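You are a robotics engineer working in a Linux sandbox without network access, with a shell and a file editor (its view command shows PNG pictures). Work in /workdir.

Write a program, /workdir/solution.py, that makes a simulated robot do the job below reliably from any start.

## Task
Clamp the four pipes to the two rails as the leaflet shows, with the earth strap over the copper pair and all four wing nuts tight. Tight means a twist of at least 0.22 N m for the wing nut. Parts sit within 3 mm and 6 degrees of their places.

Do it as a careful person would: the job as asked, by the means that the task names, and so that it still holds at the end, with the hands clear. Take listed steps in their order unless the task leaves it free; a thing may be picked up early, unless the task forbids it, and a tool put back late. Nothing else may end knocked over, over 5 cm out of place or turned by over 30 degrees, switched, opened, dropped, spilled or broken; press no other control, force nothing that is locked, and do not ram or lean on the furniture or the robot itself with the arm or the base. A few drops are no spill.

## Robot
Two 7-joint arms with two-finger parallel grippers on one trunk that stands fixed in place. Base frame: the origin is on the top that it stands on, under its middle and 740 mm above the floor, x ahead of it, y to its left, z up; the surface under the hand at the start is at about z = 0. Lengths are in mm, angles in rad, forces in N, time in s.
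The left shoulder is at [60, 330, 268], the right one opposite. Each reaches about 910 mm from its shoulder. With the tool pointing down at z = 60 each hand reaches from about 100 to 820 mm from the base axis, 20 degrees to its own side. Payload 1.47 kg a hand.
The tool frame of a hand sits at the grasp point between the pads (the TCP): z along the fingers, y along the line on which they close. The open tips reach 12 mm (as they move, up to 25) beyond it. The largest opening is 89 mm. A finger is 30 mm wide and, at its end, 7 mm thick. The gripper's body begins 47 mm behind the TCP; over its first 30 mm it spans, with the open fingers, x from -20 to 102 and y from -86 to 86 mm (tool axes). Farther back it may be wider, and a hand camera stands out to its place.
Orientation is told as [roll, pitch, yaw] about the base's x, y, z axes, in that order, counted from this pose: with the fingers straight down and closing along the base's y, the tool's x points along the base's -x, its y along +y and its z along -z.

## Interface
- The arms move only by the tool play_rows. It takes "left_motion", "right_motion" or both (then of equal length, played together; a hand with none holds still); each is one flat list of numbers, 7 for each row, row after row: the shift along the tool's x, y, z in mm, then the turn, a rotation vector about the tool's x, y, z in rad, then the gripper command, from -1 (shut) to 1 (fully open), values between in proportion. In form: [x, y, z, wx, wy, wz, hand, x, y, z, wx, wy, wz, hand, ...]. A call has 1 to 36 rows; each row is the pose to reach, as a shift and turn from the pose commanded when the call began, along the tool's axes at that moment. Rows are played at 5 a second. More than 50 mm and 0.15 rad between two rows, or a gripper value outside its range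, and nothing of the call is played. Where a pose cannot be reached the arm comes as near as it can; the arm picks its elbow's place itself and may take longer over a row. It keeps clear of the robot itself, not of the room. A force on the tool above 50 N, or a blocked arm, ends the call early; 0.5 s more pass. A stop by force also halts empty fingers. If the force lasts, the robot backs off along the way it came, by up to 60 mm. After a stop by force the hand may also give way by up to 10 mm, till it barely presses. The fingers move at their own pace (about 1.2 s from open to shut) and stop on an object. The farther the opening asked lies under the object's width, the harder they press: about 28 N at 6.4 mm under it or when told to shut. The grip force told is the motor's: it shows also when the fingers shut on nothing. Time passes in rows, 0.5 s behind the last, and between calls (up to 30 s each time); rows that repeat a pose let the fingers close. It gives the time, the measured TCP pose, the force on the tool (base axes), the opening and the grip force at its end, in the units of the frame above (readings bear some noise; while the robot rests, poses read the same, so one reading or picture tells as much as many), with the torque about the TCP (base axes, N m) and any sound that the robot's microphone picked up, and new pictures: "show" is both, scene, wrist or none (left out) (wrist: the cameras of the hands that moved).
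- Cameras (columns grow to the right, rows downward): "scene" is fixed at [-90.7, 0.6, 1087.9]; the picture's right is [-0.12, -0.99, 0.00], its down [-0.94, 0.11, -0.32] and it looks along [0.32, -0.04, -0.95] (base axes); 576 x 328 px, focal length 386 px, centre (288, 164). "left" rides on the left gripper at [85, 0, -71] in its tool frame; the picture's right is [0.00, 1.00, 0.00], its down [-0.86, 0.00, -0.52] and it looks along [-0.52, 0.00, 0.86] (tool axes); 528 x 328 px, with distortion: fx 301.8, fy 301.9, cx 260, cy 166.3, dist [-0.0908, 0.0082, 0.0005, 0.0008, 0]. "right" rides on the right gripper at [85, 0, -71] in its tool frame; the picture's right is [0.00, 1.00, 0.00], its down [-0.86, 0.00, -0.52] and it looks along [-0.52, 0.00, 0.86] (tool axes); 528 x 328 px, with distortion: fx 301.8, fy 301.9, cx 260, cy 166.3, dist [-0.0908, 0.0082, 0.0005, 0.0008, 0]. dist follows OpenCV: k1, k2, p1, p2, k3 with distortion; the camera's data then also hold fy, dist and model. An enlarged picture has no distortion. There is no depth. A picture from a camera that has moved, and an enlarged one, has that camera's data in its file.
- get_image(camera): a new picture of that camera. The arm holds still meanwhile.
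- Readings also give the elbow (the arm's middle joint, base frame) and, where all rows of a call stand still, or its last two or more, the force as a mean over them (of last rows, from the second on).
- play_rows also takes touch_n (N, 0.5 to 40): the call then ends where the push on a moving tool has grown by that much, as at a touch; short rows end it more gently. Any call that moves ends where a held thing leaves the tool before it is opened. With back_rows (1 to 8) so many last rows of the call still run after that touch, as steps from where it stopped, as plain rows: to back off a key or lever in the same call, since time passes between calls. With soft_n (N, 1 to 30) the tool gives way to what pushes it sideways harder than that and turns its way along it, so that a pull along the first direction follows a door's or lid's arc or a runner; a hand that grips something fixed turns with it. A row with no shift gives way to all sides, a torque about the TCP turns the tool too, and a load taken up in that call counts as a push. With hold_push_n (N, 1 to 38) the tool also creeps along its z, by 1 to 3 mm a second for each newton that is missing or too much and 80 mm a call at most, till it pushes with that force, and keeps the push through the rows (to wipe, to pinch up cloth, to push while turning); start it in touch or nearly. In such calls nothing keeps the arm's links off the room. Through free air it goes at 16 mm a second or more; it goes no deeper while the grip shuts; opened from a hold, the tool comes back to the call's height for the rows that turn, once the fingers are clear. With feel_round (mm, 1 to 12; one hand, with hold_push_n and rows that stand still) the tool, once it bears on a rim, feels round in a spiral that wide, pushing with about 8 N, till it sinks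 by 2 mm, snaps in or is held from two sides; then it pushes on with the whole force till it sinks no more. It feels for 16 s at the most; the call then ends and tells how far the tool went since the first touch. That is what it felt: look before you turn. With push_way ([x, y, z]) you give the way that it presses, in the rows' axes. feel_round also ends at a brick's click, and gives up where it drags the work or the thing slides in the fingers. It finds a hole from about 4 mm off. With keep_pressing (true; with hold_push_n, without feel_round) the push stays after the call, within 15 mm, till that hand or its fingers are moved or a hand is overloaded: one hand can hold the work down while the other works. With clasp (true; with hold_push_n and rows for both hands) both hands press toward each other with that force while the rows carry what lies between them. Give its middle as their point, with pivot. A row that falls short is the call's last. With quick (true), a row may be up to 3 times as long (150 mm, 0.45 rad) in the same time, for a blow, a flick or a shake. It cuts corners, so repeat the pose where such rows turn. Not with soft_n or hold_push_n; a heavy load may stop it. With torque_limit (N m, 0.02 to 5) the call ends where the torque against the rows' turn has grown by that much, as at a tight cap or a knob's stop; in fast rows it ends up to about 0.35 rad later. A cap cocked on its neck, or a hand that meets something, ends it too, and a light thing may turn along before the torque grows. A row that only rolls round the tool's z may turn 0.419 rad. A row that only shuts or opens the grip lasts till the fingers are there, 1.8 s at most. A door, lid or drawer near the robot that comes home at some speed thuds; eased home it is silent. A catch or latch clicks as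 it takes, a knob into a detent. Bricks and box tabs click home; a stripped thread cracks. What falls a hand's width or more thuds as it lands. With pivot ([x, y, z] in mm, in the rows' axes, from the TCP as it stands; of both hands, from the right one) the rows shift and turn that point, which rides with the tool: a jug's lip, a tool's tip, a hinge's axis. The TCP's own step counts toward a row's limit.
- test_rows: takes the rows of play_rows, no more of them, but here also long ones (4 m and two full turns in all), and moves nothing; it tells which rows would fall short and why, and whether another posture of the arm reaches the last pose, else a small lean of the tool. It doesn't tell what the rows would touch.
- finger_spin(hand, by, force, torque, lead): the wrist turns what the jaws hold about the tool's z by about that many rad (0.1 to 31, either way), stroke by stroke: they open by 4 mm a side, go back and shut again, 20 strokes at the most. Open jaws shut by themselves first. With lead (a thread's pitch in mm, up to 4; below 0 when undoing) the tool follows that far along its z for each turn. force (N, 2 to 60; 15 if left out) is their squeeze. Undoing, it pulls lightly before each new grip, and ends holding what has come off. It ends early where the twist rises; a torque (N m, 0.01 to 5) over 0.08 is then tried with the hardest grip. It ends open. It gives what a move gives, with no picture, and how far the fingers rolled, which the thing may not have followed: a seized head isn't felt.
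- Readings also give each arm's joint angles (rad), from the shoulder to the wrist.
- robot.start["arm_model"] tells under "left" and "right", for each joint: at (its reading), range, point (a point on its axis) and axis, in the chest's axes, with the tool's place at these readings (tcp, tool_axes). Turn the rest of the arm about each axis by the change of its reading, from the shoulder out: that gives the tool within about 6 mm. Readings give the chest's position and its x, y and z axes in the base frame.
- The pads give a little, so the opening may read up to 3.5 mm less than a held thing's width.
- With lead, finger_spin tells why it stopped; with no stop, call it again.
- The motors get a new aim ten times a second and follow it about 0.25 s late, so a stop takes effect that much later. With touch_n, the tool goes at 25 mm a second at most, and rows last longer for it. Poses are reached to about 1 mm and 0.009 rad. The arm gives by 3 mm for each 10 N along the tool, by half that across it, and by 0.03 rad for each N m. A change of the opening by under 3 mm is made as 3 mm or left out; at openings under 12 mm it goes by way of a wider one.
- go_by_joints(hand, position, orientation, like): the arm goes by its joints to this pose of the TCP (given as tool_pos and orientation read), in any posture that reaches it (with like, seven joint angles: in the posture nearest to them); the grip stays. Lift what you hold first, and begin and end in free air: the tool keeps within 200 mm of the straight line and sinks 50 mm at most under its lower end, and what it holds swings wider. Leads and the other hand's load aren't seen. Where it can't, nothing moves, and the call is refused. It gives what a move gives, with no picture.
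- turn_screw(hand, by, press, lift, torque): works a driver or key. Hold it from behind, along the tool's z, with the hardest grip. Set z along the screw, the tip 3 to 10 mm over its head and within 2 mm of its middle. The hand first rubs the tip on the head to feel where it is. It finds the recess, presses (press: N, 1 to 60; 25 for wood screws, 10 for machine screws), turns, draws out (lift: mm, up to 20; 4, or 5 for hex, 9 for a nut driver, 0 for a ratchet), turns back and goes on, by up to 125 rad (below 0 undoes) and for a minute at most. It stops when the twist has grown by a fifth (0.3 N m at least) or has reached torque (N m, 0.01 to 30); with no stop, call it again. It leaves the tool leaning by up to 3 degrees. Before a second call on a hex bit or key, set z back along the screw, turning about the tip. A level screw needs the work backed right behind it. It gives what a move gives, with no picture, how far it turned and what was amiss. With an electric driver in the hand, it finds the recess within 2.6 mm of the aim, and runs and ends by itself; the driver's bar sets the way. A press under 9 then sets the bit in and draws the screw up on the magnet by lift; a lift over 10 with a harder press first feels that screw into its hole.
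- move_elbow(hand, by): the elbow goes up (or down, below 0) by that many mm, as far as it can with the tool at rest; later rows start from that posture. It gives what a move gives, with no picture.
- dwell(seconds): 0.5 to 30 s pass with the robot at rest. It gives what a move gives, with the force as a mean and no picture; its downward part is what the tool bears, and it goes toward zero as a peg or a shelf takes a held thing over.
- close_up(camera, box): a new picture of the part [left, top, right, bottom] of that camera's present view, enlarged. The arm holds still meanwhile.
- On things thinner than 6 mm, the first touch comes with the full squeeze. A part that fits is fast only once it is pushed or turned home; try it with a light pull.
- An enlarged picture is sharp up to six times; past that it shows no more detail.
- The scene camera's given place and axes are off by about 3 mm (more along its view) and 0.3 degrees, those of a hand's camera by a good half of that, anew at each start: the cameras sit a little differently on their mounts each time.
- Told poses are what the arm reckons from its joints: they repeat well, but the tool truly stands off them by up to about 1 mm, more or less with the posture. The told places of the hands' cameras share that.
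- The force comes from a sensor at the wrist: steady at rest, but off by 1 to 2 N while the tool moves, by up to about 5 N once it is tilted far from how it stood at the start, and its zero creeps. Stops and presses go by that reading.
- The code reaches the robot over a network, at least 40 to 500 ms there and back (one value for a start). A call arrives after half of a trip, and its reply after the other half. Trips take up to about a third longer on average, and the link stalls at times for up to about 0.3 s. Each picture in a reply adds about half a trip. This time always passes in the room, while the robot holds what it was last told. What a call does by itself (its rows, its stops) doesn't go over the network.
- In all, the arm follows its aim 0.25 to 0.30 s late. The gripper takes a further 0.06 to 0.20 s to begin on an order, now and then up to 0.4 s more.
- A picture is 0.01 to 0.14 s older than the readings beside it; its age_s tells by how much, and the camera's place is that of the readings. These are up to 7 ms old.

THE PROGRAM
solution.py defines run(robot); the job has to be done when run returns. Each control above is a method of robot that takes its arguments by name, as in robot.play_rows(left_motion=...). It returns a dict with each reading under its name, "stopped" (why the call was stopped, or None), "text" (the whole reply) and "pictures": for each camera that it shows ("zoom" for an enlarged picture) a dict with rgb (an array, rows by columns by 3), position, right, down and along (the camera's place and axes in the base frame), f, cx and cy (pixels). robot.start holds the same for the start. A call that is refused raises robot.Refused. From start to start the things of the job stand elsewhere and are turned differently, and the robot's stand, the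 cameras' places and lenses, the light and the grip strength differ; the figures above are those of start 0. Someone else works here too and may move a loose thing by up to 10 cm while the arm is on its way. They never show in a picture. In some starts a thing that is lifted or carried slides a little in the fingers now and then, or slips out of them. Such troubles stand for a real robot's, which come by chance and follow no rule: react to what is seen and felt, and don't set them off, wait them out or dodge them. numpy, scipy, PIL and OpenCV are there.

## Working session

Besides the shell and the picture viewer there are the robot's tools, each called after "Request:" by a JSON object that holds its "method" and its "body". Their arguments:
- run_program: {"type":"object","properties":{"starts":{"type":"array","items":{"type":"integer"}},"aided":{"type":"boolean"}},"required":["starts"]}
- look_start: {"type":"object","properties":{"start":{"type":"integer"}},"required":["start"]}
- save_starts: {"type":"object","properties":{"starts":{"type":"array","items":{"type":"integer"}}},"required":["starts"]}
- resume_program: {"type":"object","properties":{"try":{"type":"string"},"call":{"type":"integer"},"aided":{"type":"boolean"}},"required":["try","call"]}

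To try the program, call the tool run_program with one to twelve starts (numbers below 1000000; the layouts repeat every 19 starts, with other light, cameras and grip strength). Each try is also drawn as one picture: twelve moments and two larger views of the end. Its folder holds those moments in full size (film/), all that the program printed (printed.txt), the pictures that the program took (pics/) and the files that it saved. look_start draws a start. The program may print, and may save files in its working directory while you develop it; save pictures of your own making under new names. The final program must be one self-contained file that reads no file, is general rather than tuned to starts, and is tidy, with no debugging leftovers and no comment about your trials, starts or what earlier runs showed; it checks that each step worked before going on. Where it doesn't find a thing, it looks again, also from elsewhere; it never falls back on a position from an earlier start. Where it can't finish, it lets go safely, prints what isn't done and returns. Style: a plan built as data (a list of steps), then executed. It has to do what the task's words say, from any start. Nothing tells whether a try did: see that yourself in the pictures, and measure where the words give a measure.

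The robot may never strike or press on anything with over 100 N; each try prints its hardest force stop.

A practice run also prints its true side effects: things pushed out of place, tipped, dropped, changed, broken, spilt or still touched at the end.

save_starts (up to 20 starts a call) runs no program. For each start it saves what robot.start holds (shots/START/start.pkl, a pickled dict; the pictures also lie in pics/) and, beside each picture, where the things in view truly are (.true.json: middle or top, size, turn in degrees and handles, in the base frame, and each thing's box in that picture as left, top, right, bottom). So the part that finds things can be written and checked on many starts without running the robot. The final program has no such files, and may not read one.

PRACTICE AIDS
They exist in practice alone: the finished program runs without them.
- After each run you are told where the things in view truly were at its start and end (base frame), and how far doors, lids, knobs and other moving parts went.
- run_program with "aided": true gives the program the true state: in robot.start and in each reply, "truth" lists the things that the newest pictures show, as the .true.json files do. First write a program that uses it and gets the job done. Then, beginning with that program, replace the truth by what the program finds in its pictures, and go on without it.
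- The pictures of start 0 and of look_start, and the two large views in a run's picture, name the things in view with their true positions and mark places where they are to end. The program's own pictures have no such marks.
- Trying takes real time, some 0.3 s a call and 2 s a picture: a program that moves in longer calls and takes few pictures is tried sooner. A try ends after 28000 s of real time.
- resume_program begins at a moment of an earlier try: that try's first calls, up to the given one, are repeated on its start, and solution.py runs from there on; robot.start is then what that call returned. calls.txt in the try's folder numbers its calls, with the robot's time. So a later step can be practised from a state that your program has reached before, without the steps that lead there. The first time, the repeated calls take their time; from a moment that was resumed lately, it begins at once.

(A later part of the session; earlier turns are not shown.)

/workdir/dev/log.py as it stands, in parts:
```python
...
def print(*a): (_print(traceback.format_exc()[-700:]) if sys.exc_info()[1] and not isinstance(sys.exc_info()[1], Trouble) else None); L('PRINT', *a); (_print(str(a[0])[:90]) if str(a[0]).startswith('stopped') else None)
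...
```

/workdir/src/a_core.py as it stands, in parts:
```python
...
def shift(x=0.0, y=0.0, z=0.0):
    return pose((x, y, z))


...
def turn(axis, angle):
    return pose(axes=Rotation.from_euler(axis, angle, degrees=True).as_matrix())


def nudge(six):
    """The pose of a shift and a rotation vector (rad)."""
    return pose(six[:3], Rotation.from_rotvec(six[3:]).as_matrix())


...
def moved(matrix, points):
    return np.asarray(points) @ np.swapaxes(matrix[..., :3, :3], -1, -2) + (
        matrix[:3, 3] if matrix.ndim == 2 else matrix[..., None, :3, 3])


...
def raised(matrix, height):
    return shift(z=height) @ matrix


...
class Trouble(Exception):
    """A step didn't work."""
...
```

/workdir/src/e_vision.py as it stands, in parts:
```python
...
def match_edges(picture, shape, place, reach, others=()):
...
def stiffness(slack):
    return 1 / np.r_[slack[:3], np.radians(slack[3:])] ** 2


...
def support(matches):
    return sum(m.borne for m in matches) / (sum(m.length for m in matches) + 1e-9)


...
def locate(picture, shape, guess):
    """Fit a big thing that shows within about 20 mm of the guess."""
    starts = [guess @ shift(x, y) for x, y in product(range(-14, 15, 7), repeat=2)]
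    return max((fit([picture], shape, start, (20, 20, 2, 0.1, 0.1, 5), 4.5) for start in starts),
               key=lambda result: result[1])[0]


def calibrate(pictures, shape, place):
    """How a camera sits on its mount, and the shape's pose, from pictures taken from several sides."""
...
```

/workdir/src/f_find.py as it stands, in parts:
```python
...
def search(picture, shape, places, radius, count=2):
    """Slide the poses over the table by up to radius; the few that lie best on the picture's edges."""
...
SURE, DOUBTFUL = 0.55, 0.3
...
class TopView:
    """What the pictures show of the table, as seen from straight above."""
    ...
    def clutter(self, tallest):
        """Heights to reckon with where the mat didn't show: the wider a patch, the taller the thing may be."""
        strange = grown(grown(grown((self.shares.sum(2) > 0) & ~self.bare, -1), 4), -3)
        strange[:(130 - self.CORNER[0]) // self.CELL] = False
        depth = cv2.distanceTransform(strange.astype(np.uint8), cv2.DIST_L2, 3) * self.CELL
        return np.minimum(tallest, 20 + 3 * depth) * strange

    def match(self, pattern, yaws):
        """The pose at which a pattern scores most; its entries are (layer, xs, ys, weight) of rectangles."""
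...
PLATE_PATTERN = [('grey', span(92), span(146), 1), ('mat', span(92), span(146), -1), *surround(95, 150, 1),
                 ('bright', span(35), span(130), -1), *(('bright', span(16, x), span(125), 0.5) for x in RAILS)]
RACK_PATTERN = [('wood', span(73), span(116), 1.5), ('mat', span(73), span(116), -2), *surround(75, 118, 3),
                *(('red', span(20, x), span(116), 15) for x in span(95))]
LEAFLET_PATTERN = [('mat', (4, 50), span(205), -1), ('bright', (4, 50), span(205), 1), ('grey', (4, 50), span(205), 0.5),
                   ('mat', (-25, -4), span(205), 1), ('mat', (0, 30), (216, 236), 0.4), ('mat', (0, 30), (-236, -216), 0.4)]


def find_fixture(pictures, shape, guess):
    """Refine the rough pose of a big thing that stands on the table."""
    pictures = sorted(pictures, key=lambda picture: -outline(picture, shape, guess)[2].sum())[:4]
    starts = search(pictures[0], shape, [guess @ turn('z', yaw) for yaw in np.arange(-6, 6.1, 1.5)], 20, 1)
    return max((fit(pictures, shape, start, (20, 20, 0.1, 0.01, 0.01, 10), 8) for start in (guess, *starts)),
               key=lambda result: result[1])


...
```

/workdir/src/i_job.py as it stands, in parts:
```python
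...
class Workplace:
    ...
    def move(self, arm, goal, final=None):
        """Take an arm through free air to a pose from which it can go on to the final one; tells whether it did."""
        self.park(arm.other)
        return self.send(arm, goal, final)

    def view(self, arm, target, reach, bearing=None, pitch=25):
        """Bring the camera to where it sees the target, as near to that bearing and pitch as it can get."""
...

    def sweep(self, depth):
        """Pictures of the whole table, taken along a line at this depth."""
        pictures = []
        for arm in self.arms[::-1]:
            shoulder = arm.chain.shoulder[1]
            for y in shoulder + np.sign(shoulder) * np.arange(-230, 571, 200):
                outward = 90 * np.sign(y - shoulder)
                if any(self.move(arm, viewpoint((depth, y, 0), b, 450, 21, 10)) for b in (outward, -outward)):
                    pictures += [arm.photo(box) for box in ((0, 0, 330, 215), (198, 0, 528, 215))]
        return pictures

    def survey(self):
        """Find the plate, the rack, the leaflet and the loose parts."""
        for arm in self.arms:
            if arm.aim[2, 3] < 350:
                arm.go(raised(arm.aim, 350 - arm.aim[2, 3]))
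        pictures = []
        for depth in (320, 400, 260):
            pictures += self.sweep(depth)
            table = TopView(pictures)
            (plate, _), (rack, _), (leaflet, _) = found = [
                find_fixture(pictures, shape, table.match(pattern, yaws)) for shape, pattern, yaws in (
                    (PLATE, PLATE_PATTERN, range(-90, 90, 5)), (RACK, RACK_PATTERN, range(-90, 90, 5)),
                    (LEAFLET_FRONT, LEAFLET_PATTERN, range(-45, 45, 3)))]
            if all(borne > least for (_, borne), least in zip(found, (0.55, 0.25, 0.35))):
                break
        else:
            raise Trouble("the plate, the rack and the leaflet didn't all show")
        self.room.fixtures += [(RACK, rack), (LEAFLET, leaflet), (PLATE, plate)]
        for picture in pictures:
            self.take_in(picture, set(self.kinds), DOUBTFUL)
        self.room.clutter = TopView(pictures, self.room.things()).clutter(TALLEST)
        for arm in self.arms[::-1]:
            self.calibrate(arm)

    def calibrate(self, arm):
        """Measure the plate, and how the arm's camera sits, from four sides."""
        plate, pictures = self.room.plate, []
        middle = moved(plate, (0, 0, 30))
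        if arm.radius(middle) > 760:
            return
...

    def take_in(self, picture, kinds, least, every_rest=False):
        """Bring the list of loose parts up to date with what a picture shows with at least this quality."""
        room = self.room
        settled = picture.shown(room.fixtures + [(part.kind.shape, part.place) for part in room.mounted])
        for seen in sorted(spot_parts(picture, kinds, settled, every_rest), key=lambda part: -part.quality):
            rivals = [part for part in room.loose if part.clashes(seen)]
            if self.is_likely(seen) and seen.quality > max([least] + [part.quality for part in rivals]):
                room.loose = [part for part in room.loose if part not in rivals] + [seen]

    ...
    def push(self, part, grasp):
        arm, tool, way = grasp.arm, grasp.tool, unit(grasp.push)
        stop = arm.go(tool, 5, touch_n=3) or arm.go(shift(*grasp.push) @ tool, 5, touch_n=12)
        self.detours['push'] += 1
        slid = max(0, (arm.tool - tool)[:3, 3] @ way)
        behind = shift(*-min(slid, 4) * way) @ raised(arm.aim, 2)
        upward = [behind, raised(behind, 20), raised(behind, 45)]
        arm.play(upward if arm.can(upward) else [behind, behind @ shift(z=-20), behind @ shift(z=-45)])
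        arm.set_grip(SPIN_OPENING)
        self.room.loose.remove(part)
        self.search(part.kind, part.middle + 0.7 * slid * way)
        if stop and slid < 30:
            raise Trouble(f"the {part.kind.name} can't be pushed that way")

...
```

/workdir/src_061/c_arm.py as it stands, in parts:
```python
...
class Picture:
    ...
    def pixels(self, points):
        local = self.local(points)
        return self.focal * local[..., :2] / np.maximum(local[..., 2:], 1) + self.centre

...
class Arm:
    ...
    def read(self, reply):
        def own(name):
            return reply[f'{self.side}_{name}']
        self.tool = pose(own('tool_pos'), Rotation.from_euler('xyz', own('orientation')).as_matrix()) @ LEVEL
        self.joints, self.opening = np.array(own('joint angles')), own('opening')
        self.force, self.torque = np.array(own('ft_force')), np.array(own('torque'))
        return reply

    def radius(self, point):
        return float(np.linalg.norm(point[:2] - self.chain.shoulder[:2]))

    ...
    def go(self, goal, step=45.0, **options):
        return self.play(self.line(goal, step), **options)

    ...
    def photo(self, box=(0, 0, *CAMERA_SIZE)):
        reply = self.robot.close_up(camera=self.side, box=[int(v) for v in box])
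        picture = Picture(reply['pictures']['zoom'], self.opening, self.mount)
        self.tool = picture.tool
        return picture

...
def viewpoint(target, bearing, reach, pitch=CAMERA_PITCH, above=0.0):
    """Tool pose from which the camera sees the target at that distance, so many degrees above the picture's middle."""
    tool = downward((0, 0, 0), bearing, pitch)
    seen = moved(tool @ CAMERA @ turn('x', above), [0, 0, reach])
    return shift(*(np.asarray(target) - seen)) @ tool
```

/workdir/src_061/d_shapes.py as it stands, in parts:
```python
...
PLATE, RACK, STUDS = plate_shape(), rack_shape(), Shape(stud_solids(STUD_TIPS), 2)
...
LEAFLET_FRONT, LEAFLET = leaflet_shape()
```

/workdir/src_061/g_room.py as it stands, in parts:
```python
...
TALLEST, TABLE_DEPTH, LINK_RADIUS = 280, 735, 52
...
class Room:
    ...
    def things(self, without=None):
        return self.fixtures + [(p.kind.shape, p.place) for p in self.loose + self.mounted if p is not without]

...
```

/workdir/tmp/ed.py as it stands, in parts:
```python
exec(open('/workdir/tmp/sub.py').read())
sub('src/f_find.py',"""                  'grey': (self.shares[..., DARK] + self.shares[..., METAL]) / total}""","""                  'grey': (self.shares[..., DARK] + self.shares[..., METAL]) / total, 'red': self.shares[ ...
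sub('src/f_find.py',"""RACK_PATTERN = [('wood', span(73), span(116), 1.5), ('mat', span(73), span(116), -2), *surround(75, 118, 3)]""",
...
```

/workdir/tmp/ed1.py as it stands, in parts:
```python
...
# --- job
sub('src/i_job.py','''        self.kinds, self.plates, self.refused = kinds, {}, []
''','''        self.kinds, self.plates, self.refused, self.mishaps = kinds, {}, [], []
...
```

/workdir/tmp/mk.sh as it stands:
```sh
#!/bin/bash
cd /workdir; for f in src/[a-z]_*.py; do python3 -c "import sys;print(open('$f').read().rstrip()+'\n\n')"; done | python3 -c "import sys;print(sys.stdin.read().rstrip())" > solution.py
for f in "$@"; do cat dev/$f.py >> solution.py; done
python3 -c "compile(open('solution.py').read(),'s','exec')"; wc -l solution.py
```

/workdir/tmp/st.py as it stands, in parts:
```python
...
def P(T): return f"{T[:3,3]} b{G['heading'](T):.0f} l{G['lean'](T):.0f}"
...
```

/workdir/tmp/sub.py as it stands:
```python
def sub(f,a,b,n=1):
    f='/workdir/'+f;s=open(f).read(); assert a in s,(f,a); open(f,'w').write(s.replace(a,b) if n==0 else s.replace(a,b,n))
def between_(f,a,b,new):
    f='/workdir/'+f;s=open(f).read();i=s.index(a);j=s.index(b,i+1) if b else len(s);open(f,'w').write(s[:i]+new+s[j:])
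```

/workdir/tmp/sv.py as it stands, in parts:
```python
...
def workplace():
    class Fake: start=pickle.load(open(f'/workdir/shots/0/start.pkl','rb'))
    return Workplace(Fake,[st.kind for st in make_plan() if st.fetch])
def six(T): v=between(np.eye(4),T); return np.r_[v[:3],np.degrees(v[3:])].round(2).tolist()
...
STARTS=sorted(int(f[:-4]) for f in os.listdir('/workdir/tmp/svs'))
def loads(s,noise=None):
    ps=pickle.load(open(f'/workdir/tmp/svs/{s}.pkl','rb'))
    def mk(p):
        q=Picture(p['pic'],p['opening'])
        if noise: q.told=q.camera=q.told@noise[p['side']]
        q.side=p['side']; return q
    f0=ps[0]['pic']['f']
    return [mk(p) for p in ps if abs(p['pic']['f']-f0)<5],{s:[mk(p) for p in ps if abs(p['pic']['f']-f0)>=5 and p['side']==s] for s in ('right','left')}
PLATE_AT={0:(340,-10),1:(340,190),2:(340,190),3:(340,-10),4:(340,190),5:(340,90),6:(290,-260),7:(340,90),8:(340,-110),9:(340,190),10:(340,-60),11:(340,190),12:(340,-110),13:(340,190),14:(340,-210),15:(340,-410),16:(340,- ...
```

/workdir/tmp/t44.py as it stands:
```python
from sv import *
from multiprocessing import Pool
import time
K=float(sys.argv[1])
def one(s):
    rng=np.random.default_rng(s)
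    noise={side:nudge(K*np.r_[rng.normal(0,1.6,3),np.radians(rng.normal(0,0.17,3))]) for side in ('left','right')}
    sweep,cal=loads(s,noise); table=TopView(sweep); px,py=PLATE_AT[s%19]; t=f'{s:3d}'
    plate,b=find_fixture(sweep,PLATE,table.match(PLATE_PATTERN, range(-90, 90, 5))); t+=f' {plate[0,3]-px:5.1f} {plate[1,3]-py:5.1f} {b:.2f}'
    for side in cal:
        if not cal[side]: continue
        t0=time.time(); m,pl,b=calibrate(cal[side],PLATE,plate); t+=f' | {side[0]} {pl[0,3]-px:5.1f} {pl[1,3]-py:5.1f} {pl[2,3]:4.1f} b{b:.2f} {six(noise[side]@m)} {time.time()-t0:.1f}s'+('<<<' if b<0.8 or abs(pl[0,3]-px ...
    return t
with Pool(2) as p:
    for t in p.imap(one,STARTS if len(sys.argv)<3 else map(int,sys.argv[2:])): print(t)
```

```bash
cd /workdir; grep -n -i "stop" runs/063_start132/log.txt | head; grep -n "st [0-9]" runs/063_start132/log.txt | grep -v touch | grep -v torque_limit| head
```

```text
233:[950|661]     go_b r  [ 311.9 -728.4  295.3] F [ 3.3 -1.2 -4. ] Tz 0.07 w 0.0 q7 -2.77 ['heard: thud', 'stopped (right hand): the held thing left the tool']
5:[99|65] PICK small saddle left w 30.0 [  80.  -181.1   32.5] b41 l0 cost 2.3 direct
18:[127|93] PICK small saddle left w 30.0 [ 212.8 -173.5   32.5] b-113 l0 cost 2.7 direct
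20:[132|96]     play l  [ 212.4 -173.5   75.9] F [-0.2  0.2  0.2] Tz 0.0 w 0.0 q7 -0.695 ['st 3 (left hand): the held thing left the tool']
26:[168|115] PICK small saddle left w 30.0 [ 218.1 -193.6   39.3] b-110 l0 cost 15.4 direct
39:[212|152] PICK large saddle right w 30.0 [ 276.  -536.1   34.6] b104 l20 cost 4.7 direct
52:[250|187] PICK large saddle right w 30.0 [ 229.8 -410.    34.3] b-45 l20 cost 3.5 direct
65:[287|218] PICK wing nut left w 39 [192.1 -98.6  24.7] b-112 l0 cost 6.3 relay
72:[322|244] PICK hot pipe left w 22 [341.6   3.5  36.9] b0 l0 cost 1.9 direct
81:[357|270] PICK cold pipe right w 22 [341.1  53.9  37. ] b-0 l0 cost 1.9 direct
90:[379|289] PICK waste pipe right w 32 [341.1 108.3  41.6] b-0 l0 cost 1.7 direct
```

```bash
cd /workdir; python3 - <<'EOF'
import re,numpy as np
for l in open('runs/063_start132/log.txt'):
    m=re.search(r'F \[([^\]]*)\]',l)
    if m and np.linalg.norm([float(v) for v in m[1].split()])>14: print(l[:230].rstrip())
EOF
grep -n "PRINT" runs/063_start132/log.txt | grep -v done; grep -n "'st" runs/063_start132/log.txt | grep -v "touch\|twist\|torque" | cut -c1-250
```

```text
21:[132|96] PRINT small saddle on the far rail: the small saddle slipped out of the fingers
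125:[465|364] PRINT small top on the far rail: the small top slipped out of the fingers
180:[606|490] PRINT wing nut on the near small top: the wing nut slipped out of the fingers
234:[950|661] PRINT wing nut on the far small top: the wing nut slipped out of the fingers
20:[132|96]     play l  [ 212.4 -173.5   75.9] F [-0.2  0.2  0.2] Tz 0.0 w 0.0 q7 -0.695 ['st 3 (left hand): the held thing left the tool']
124:[465|364]     play r  [ 367.6 -467.    76. ] F [ 0.1 -0.8  0. ] Tz 0.01 w 0.0 q7 0.654 ['st 3 (right hand): the held thing left the tool']
179:[606|490]     play l  [520.   99.8  75.9] F [-0.6 -0.3 -0.1] Tz 0.01 w 0.0 q7 0.464 ['st 3 (left hand): the held thing left the tool']
233:[950|661]     go_b r  [ 311.9 -728.4  295.3] F [ 3.3 -1.2 -4. ] Tz 0.07 w 0.0 q7 -2.77 ['heard: thud', 'stopped (right hand): the held thing left the tool']
```

```bash
cd /workdir/tmp; cat > t45.py <<'EOF'
from sv import *
s=121;K=1.5
rng=np.random.default_rng(s)
noise={side:nudge(K*np.r_[rng.normal(0,1.6,3),np.radians(rng.normal(0,0.17,3))]) for side in ('left','right')}
sweep,cal=loads(s,noise); table=TopView(sweep); px,py=PLATE_AT[s%19]
plate,b=find_fixture(sweep,PLATE,table.match(PLATE_PATTERN, range(-90, 90, 5)))
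print(six(noise['right']))
for p in cal['right']:
    pl=locate(p,PLATE,plate); print(P(pl),support([match_edges(p,PLATE,pl,0.5)]))
m,pl,b=calibrate(cal['right'],PLATE,plate); print(six(m),P(pl),b)
m,pl,b=calibrate(cal['right'],PLATE,pl); print(six(m),P(pl),b)
EOF
python3 t45.py
```

```text
[2.32, -0.61, 5.69, -0.09, -0.15, 0.2]
[338.7  90.5  -9. ] b-0 l180 0.8992613220697099
[331.4  89.5  -8.1] b-0 l180 0.6450942930264927
[340.4  86.   -8.3] b-0 l180 0.8906299027342858
[340.5  90.   -8.8] b-0 l180 0.9379549805801856
[0.31, -0.17, -5.27, 0.02, 0.02, -0.0] [338.9  89.5  -0.9] b-0 l180 0.5886752635874739
[-0.56, 1.22, -6.65, 0.03, 0.01, 0.03] [339.6  89.5  -1.5] b-0 l180 0.9111045841813984
```

```bash
cd /workdir; cat > /tmp/e.py <<'EOF'
exec(open('/workdir/tmp/sub.py').read())
between_('src/e_vision.py','def calibrate(','    for window in np.geomspace(2, 0.5, 8):','''def calibrate(pictures, shape, place):
    """How a camera sits on its mount, and the shape's pose, from pictures taken from several sides."""
    springs = np.r_[stiffness((20, 20, 0.1, 0.02, 0.02, 5)), stiffness((0.3, 0.3, 0.3, 0.04, 0.04, 0.04))]
    marks, state = shape.points[::20], np.zeros(12)

    def assume(state):
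        for picture in pictures:
            picture.camera = picture.told @ nudge(state[6:])
        return place @ nudge(state[:6])

    def misfit(state, seen):
        points = moved(assume(state), marks)
        return np.r_[np.ravel([picture.pixels(points) for picture in pictures]) - seen, np.sqrt(springs) * state]
    for _ in range(2):
        here = assume(state)
        seen = np.ravel([picture.pixels(moved(locate(picture, shape, here), marks)) for picture in pictures])
        state = least_squares(misfit, state, args=(seen,), loss='soft_l1', x_scale='jac').x
''')
EOF
python3 /tmp/e.py; tmp/mk.sh; cd tmp; time OMP_NUM_THREADS=1 python3 t44.py 2 > o1.txt; grep '<<<' o1.txt | cut -c1-200; head -3 o1.txt
```

```text
2443 solution.py
  0   4.2  -3.2 0.65 | r   1.0   2.0  0.3 b0.89 [1.9, -0.21, -0.96, -0.12, -0.31, -0.0] 2.1s | l   0.1   1.1  0.1 b0.89 [0.41, 0.03, 0.02, -0.06, -0.14, 0.14] 2.1s
  1  -5.4   5.2 0.95 | r  -0.5  -0.7 -0.4 b0.90 [0.21, 0.01, -2.1, 0.27, 0.1, 0.17] 2.1s | l   0.4   0.0  0.1 b0.91 [-1.44, -0.0, 0.28, -0.13, -0.02, 0.09] 2.1s
  2  -4.7   5.1 0.95 | r   0.1  -0.2  0.1 b0.89 [-0.99, -0.48, -1.27, 0.13, 0.26, -0.13] 2.1s | l   0.8   0.8  0.3 b0.89 [-1.56, -2.94, -0.53, -0.56, 0.28, 0.31] 2.1s
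real	1m57.460s
user	3m46.998s
sys	0m1.160s
```

```bash
cd /workdir; grep -n -i "force" runs/063_start132/calls.txt | head -5; head -5 runs/063_start132/calls.txt | cut -c1-200; grep -n "'st" runs/063_start132/log.txt | sed 's/.*\[.st/st/' | sed 's/[0-9]\+/N/g' | sort | uniq -c
```

```text
1 1.0 s play_rows
2 4.0 s go_by_joints
3 6.9 s go_by_joints
4 9.5 s go_by_joints
5 11.9 s go_by_joints
      1 N:[N|N]     go_b r  [ N.N -N.N  N.N] F [ N.N -N.N -N. ] Tz N.N w N.N qN -N.N ['heard: thud', 'stopped (right hand): the held thing left the tool']
      1 N:[N|N]     play l {'hold_push_n': N, 'feel_round': N} [ N.N -N.N  N.N] F [-N.N -N.N  N.N] Tz -N.N w N.N qN N.N ['the left tool went since the first touch: [-N.N, N.N, -N.N]', 'st N (left hand): it sank and bears again, or is held from two sides']
      1 N:[N|N]     play r {'hold_push_n': N, 'feel_round': N} [ N.N -N.N  N.N] F [-N.N -N.N  N.N] Tz -N.N w N.N qN -N.N ['the right tool went since the first touch: [-N.N, -N.N, N.N]', 'st N (right hand): it sank and bears again, or is held from two sides']
      2 st N (left hand): the held thing left the tool']
      3 st N (left hand): the torque grew by the amount asked']
     12 st N (left hand): touch']
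      1 st N (right hand): the force on the tool passed its limit at N N (the readings are from after the s']
      1 st N (right hand): the held thing left the tool']
      3 st N (right hand): the torque grew by the amount asked']
     28 st N (right hand): touch']
```

```bash
cd /workdir; grep -n -B12 -A8 "passed its limit" runs/063_start132/log.txt | cut -c1-260; grep -l "passed its limit" runs/0[4-9]*/log.txt
```

```text
208-[768|557]     play l {'torque_limit': 0.15} [ 275.3 -147.8  107.2] F [-0.3 -1.2 -0.2] Tz 0.0 w 4.0 q7 -1.546 
209-[778|559]     play l {'torque_limit': 0.15} [ 275.1 -147.9  107.5] F [-0.6 -1.1 -0.2] Tz -0.02 w 4.0 q7 -1.543 
210-[788|561]     play l {'torque_limit': 0.15} [ 275.4 -147.7  107.7] F [ 2.   0.9 -0.2] Tz 0.04 w 4.0 q7 -1.546 
211-[799|563]     play l {'torque_limit': 0.15} [ 275.1 -147.7  107.5] F [-0.7 -0.9 -0.3] Tz -0.01 w 4.0 q7 -1.555 
212-[809|565]     play l {'torque_limit': 0.15} [ 275.  -147.9  107.4] F [-1.8  1.2 -0.5] Tz 0.04 w 4.0 q7 -1.555 
213-[819|567]     play l {'torque_limit': 0.15} [ 275.2 -147.6  107.7] F [-1.   0.3 -0.7] Tz -0.08 w 4.0 q7 -0.126 ['st 13 (left hand): the torque grew by the amount asked']
214-[861|604]     play l {'torque_limit': 0.15} [ 275.4 -147.7  107.7] F [-0.1 -0.5 -0.4] Tz -0.18 w 4.0 q7 1.407 ['st 2 (left hand): the torque grew by the amount asked']
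215-[866|610]   nut [-0.  -0.6 -1.7 -0.   0.   1.7] 0.38 
216-[866|610] PRINT done: wing nut on the near small top tight
217-[890|621] inspect wing nut [268.8 -43.4   6.7] moved [-2.9 -0.6 -0.1] q0.92 up-0.18 
218-[894|624] PUSH wing nut right [268.8 -43.4   6.7] [306.6 -47.8  28.9] b79 l15 by [-63.8  12.6   0. ] cost 14.9
219-[896|625]     play r {'touch_n': 3} [306.7 -47.6  28.6] F [ 0.  -1.3  0.7] Tz 0.01 w 0.0 q7 -0.326 
220:[898|626]     play r {'touch_n': 12} [273.8 -40.7  31.2] F [ 0.1 -0.3  1.9] Tz -0.01 w 0.0 q7 -0.269 ['st 9 (right hand): the force on the tool passed its limit at 50 N (the readings are from after the s']
221-[901|629] SEARCH wing nut [245.8 -38.8   6.7] {}
222-[903|631] found [ 118. -445.] q0.80 u-0.2; [  38. -464.] q0.85 u-0.2; [259. -43.] q0.95 u-0.2
223-[911|635] inspect wing nut [259.1 -43.4   6.6] moved [-0.2  0.1 -0.2] q0.91 up-0.17 
224-[915|638] PUSH wing nut right [259.1 -43.4   6.6] [295.3 -54.8  28.6] b72 l0 by [-52.4  16.6   0. ] cost 14.8
225-[918|639]     play r {'touch_n': 3} [295.1 -54.4  28.7] F [ 0.1 -0.8  0.7] Tz 0.01 w 0.0 q7 -0.415 
226-[921|640]     play r {'touch_n': 12} [243.2 -37.9  29. ] F [ 0.3 -0.9  0.5] Tz 0.01 w 0.0 q7 -0.26 
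227-[924|643] SEARCH wing nut [222.6 -31.9   6.6] {}
228-[925|645] found [ 118. -445.] q0.80 u-0.2; [  38. -464.] q0.85 u-0.2; [223. -39.] q0.76 u-0.2
runs/046_start0/log.txt
runs/053_start1/log.txt
runs/059_start41/log.txt
runs/063_start132/log.txt
```

```bash
cd /workdir; cat > /tmp/e.py <<'EOF'
exec(open('/workdir/tmp/sub.py').read())
between_('src/i_job.py','    def sweep(self, depth):','    def take_in(','''    def sweep(self, depth):
        """Pictures of the whole table, taken along a line at this depth, with the arm that took each."""
        pictures = {}
        for arm in self.arms[::-1]:
            shoulder = arm.chain.shoulder[1]
            for y in shoulder + np.sign(shoulder) * np.arange(-230, 571, 200):
                outward = 90 * np.sign(y - shoulder)
                if any(self.move(arm, viewpoint((depth, y, 0), b, 450, 21, 10)) for b in (outward, -outward)):
                    pictures.update({arm.photo(box): arm for box in ((0, 0, 330, 215), (198, 0, 528, 215))})
        return pictures

    def survey(self):
        """Find the plate, the rack and the leaflet, measure the cameras on the plate, and find the loose parts."""
        room, pictures = self.room, {}
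        for arm in self.arms:
            if arm.aim[2, 3] < 350:
                arm.go(raised(arm.aim, 350 - arm.aim[2, 3]))
        for depth in (320, 400, 260):
            pictures.update(self.sweep(depth))
            table = TopView(pictures)
            found = [(shape, *find_fixture(pictures, shape, table.match(pattern, yaws)), least)
                     for shape, pattern, yaws, least in FIXTURES]
            if all(borne > least for *_, borne, least in found):
                break
        else:
            raise Trouble("the plate, the rack and the leaflet didn't all show")
        rack, leaflet, plate = (place for _, place, *_ in found)
        room.fixtures += [(RACK, rack), (LEAFLET, leaflet), (PLATE, plate)]
        room.clutter = TopView(pictures, room.things()).clutter(TALLEST)
        for arm in self.arms[::-1]:
            self.calibrate(arm)
        if not self.plates:
            raise Trouble("no camera gets a good view of the plate")
        for picture, arm in pictures.items():
            picture.camera = picture.told @ arm.mount
        room.fixtures[-3] = RACK, find_fixture(pictures, RACK, rack)[0]
        for picture in pictures:
            self.take_in(picture, set(self.kinds), DOUBTFUL)
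        room.clutter = TopView(pictures, room.things()).clutter(TALLEST)

    def calibrate(self, arm):
        """Measure the plate, and how the arm's camera sits, from four sides; in doubt, from four others."""
        middle, best = moved(self.room.plate, (0, 0, 30)), 0.6
        outward = np.degrees(np.arctan2(*(middle - arm.chain.shoulder)[1::-1]))
        for turned in (outward, outward + 40) if arm.radius(middle) < 760 else ():
            pictures = [arm.photo((40, 0, 488, 278))
                        for bearing, pitch, reach in ((-120, 10, 330), (-40, 25, 300), (40, 0, 330), (130, 15, 300))
                        if self.view(arm, middle, reach, turned + bearing, pitch)]
            if len(pictures) < 3:
                continue
            mount, plate, borne = calibrate(pictures, PLATE, self.room.plate)
            if borne > best:
                plate = max((plate, plate @ turn('z', 180)),
                            key=lambda place: support([match_edges(picture, STUDS, place, 1) for picture in pictures]))
                best, arm.mount, self.plates[arm], self.room.fixtures[-1] = borne, mount, plate, (PLATE, plate)
            if best > 0.8:
                return

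''')
sub('src/i_job.py',"arm.go(shift(*grasp.push) @ tool, 5, touch_n=12)","arm.go(shift(*grasp.push) @ tool, 3, touch_n=12)")
sub('src/f_find.py','''(0, 30), (-236, -216), 0.4)]
''','''(0, 30), (-236, -216), 0.4)]
FIXTURES = [(RACK, RACK_PATTERN, range(-90, 90, 5), 0.25), (LEAFLET_FRONT, LEAFLET_PATTERN, range(-45, 45, 3), 0.35),
            (PLATE, PLATE_PATTERN, range(-90, 90, 5), 0.55)]
''')
EOF
python3 /tmp/e.py; tmp/mk.sh; cat tmp/st.py; ls tmp/lay | head -30; sed -n 1,30p tmp/t40.py
```

```text
2450 solution.py
"""offline: load a saved state.  place,plan=state('033_start13',3)"""
import glob,pickle,io,zlib,base64,sys
import __main__ as M
src=''.join(open(f).read()+'\n\n' for f in sorted(glob.glob('/workdir/src/[a-z]_*.py')))
exec(compile(src,'sol','exec'),M.__dict__)
G=M.__dict__
G['np'].set_printoptions(precision=1,suppress=True,linewidth=200)
def named():
    d = {k: v for k, v in G.items() if isinstance(v, (G['Kind'], G['Shape']))}
    d.update({k+'.shape': v.shape for k, v in d.items() if isinstance(v, G['Kind'])})
    d.update({f'{k.name}.g{i}': g for k, gs in G['GRIPS'].items() for i, g in enumerate(gs)})
    return d
def state(run,n):
    names={**G,**named(),'robot':None}
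    class Un(pickle.Unpickler):
        def persistent_load(s,k): return names[k]
    f=glob.glob(f'/workdir/runs/{run}/state{n:02d}_*.bin')[0]
    pl=Un(io.BytesIO(zlib.decompress(base64.b64decode(open(f).read())))).load()[0]; pl.arms[1].other,pl.arms[0].other=pl.arms
    return pl,G["make_plan"]()
def P(T): return f"{T[:3,3]} b{G['heading'](T):.0f} l{G['lean'](T):.0f}"
def pics(run): return pickle.load(open(f'/workdir/runs/{run}/pics.pkl','rb'))
def layout(s):
    class Fake: start=pickle.load(open(f'/workdir/shots/{s}/start.pkl','rb'))
    d=pickle.load(open(f'/workdir/tmp/lay/{s}.pkl','rb')); plan=G['make_plan']()
    place=G['Workplace'](Fake,[st.kind for st in plan if st.fetch]); kinds={k.name:k for k in place.kinds}
    for a in place.arms:
        a.aim=a.tool=a.parking; a.joints=a.chain.postures(a.aim)[0][0]
        if a.side in d['plates']: place.plates[a]=d['plates'][a.side]
    place.room.fixtures+=list(zip((G['RACK'],G['LEAFLET'],G['PLATE']),d['fix'])); place.room.clutter=d['clutter']
    place.room.loose=[G['Sighting'](kinds[k],p,q) for k,p,q in d['loose']]
    return place,plan
__all__=[k for k in {**G,**globals()} if not k.startswith('_')]
globals().update({k:v for k,v in G.items() if k not in globals()})
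0.pkl
1.pkl
10.pkl
11.pkl
13.pkl
14.pkl
15.pkl
16.pkl
17.pkl
18.pkl
2.pkl
3.pkl
4.pkl
5.pkl
6.pkl
7.pkl
8.pkl
9.pkl
from st import *
import numpy as np
place,plan=layout(0)
for rest in (1,2):
    part=Sighting(STRAP,shift(520,-370)@STRAP.resting(rest),0.9)
    place.room.loose=[]
    gs=sorted(grasps(place.room.space(),part),key=lambda g:g.cost)
    print('rest',rest,len(gs))
    g=gs[0]; load=Load(STRAP,g.held,g.grip)
    print(g.grip,g.cost,P(g.tool))
    for tip in (30,34,38,42,46,50,60,100,110,120,126,135):
        out=[]
        for side in (1,-1):
            tool,h=set_down_pose(load,turn('x',side*tip))
            out.append((round(float(lean(tool))),round(h,1)))
        print(tip,out)
```

```bash
cd /workdir/tmp; cat > t46.py <<'EOF'
from sv import *
from multiprocessing import Pool
import time
K=float(sys.argv[1])
def one(s):
    rng=np.random.default_rng(s)
    noise={side:nudge(K*np.r_[rng.normal(0,1.6,3),np.radians(rng.normal(0,0.17,3))]) for side in ('left','right')}
    sweep,cal=loads(s,noise); px,py=PLATE_AT[s%19]
    w=workplace(); arms={a.side:a for a in w.arms}
    for a in w.arms:
        a.go=lambda *x,**k:None
        a.photo=(lambda side:(lambda *x: cal[side].pop(0)))(a.side)
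    w.view=lambda arm,*x: bool(cal[arm.side])
    w.sweep=lambda d:{p:arms[p.side] for p in sweep}
    t0=time.time()
    try: w.survey()
    except Trouble as e: return f'{s} {e}'
    c=Counter(p.kind.name for p in w.room.loose if p.quality>SURE); want=Counter(k.name for k in w.kinds)
    rack=w.room.fixtures[-3][1]
    return f"{s:3d} L{s%19:2d} plates {len(w.plates)} rack {rack[0,3]-px:.1f} {rack[1,3]-py:.1f} minq {min(p.quality for p in w.room.loose if p.quality>SURE):.2f} mean {np.mean([p.quality for p in w.room.loose if p.quality>SURE]):.2f} miss {dict(want-c)} extra {dict(c-want)} doubt {sum(p.quality<=SURE for p in w.room.loose)} {time.time()-t0:.0f}s"
with Pool(2) as p:
    for t in p.imap(one,STARTS if len(sys.argv)<3 else map(int,sys.argv[2:])): print(t,flush=True)
EOF
time OMP_NUM_THREADS=1 python3 t46.py 0 > o1.txt; cat o1.txt
```

```text
  0 L 0 plates 2 rack -0.7 300.1 minq 0.75 mean 0.90 miss {'large saddle': 1} extra {} doubt 9 17s
  1 L 1 plates 2 rack 0.3 300.7 minq 0.83 mean 0.90 miss {} extra {} doubt 9 16s
  2 L 2 plates 2 rack 0.3 301.3 minq 0.84 mean 0.92 miss {} extra {} doubt 5 15s
  3 L 3 plates 2 rack 0.2 300.0 minq 0.85 mean 0.92 miss {} extra {} doubt 11 16s
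  4 L 4 plates 2 rack 0.4 300.8 minq 0.86 mean 0.91 miss {} extra {} doubt 5 15s
  5 L 5 plates 2 rack 0.7 298.3 minq 0.63 mean 0.88 miss {} extra {} doubt 6 16s
  6 L 6 plates 2 rack 0.3 300.3 minq 0.81 mean 0.91 miss {} extra {} doubt 10 18s
  7 L 7 plates 2 rack 0.1 299.7 minq 0.73 mean 0.91 miss {} extra {} doubt 7 16s
  8 L 8 plates 2 rack -0.5 300.4 minq 0.73 mean 0.87 miss {} extra {} doubt 9 15s
  9 L 9 plates 2 rack -0.9 300.4 minq 0.82 mean 0.91 miss {} extra {} doubt 6 16s
 10 L10 plates 2 rack 0.8 300.5 minq 0.79 mean 0.90 miss {} extra {} doubt 7 15s
 11 L11 plates 2 rack -1.1 301.9 minq 0.81 mean 0.90 miss {} extra {} doubt 8 15s
 12 L12 plates 2 rack 1.6 300.2 minq 0.82 mean 0.91 miss {} extra {} doubt 0 13s
 13 L13 plates 2 rack -0.1 300.2 minq 0.72 mean 0.89 miss {} extra {} doubt 4 16s
 14 L14 plates 2 rack -0.4 300.7 minq 0.66 mean 0.88 miss {} extra {} doubt 6 16s
 15 L15 plates 1 rack 1.1 298.9 minq 0.79 mean 0.90 miss {} extra {} doubt 9 15s
 16 L16 plates 2 rack 0.2 299.5 minq 0.56 mean 0.89 miss {} extra {'wing nut': 1} doubt 8 14s
 17 L17 plates 1 rack -0.6 298.3 minq 0.78 mean 0.90 miss {} extra {} doubt 8 15s
 18 L18 plates 2 rack -0.3 300.5 minq 0.84 mean 0.92 miss {} extra {} doubt 6 16s
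 19 L 0 plates 2 rack -0.1 300.8 minq 0.71 mean 0.91 miss {} extra {} doubt 6 16s
 23 L 4 plates 2 rack 0.9 299.3 minq 0.85 mean 0.92 miss {} extra {} doubt 1 15s
 24 L 5 plates 2 rack 0.3 300.5 minq 0.76 mean 0.90 miss {} extra {} doubt 7 15s
 32 L13 plates 2 rack 0.3 301.3 minq 0.81 mean 0.91 miss {} extra {} doubt 8 19s
 33 L14 plates 2 rack -0.5 301.6 minq 0.64 mean 0.90 miss {} extra {} doubt 8 18s
 34 L15 plates 1 rack 1.3 301.0 minq 0.80 mean 0.91 miss {} extra {} doubt 5 17s
 36 L17 plates 1 rack -0.4 300.6 minq 0.69 mean 0.90 miss {} extra {} doubt 6 17s
 39 L 1 plates 2 rack -0.2 299.8 minq 0.82 mean 0.89 miss {} extra {} doubt 5 17s
 41 L 3 plates 2 rack 2.0 299.2 minq 0.84 mean 0.91 miss {} extra {} doubt 6 18s
 43 L 5 plates 2 rack 1.1 297.9 minq 0.72 mean 0.90 miss {} extra {} doubt 9 17s
 45 L 7 plates 2 rack 0.7 300.8 minq 0.84 mean 0.92 miss {} extra {} doubt 7 17s
 46 L 8 plates 2 rack 0.1 299.9 minq 0.79 mean 0.88 miss {} extra {} doubt 6 20s
 47 L 9 plates 2 rack -0.7 300.2 minq 0.81 mean 0.91 miss {} extra {} doubt 4 18s
114 L 0 plates 2 rack 0.5 300.9 minq 0.76 mean 0.90 miss {} extra {} doubt 3 19s
115 L 1 plates 2 rack -0.4 299.9 minq 0.80 mean 0.89 miss {} extra {} doubt 6 16s
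116 L 2 plates 2 rack 0.7 300.1 minq 0.83 mean 0.91 miss {} extra {} doubt 8 19s
117 L 3 plates 2 rack 0.1 299.7 minq 0.83 mean 0.93 miss {} extra {} doubt 8 17s
118 L 4 plates 2 rack -0.3 300.7 minq 0.81 mean 0.92 miss {} extra {} doubt 9 19s
119 L 5 plates 2 rack -0.3 300.2 minq 0.77 mean 0.91 miss {} extra {} doubt 9 18s
120 L 6 plates 2 rack -0.6 299.9 minq 0.83 mean 0.91 miss {} extra {} doubt 8 21s
121 L 7 plates 2 rack -0.3 300.7 minq 0.85 mean 0.91 miss {} extra {} doubt 7 18s
122 L 8 plates 2 rack 0.5 299.7 minq 0.81 mean 0.88 miss {} extra {} doubt 10 18s
123 L 9 plates 2 rack -1.0 300.6 minq 0.80 mean 0.90 miss {} extra {} doubt 5 19s
124 L10 plates 2 rack -0.6 299.4 minq 0.78 mean 0.90 miss {} extra {} doubt 4 17s
125 L11 plates 2 rack 1.0 300.0 minq 0.79 mean 0.89 miss {} extra {} doubt 7 18s
126 L12 plates 2 rack 0.3 299.3 minq 0.82 mean 0.92 miss {} extra {} doubt 10 19s
127 L13 plates 2 rack -1.1 300.5 minq 0.84 mean 0.92 miss {} extra {} doubt 8 19s
128 L14 plates 2 rack 0.6 300.5 minq 0.64 mean 0.88 miss {} extra {} doubt 8 20s
129 L15 plates 1 rack -0.9 300.1 minq 0.81 mean 0.91 miss {} extra {} doubt 6 18s
130 L16 plates 2 rack 0.6 300.0 minq 0.61 mean 0.91 miss {} extra {'wing nut': 1} doubt 7 17s
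131 L17 plates 1 rack -0.3 301.5 minq 0.80 mean 0.90 miss {} extra {} doubt 11 18s
132 L18 plates 2 rack 0.1 300.7 minq 0.82 mean 0.91 miss {} extra {} doubt 5 18s
real	7m22.959s
user	13m49.297s
sys	0m30.342s
```

```bash
cd /workdir; tmp/mk.sh log; df -h /workdir | tail -1; du -sh runs
```

```text
2587 solution.py
/dev/vda        252G   14G   68G  17% /
12G	runs
```

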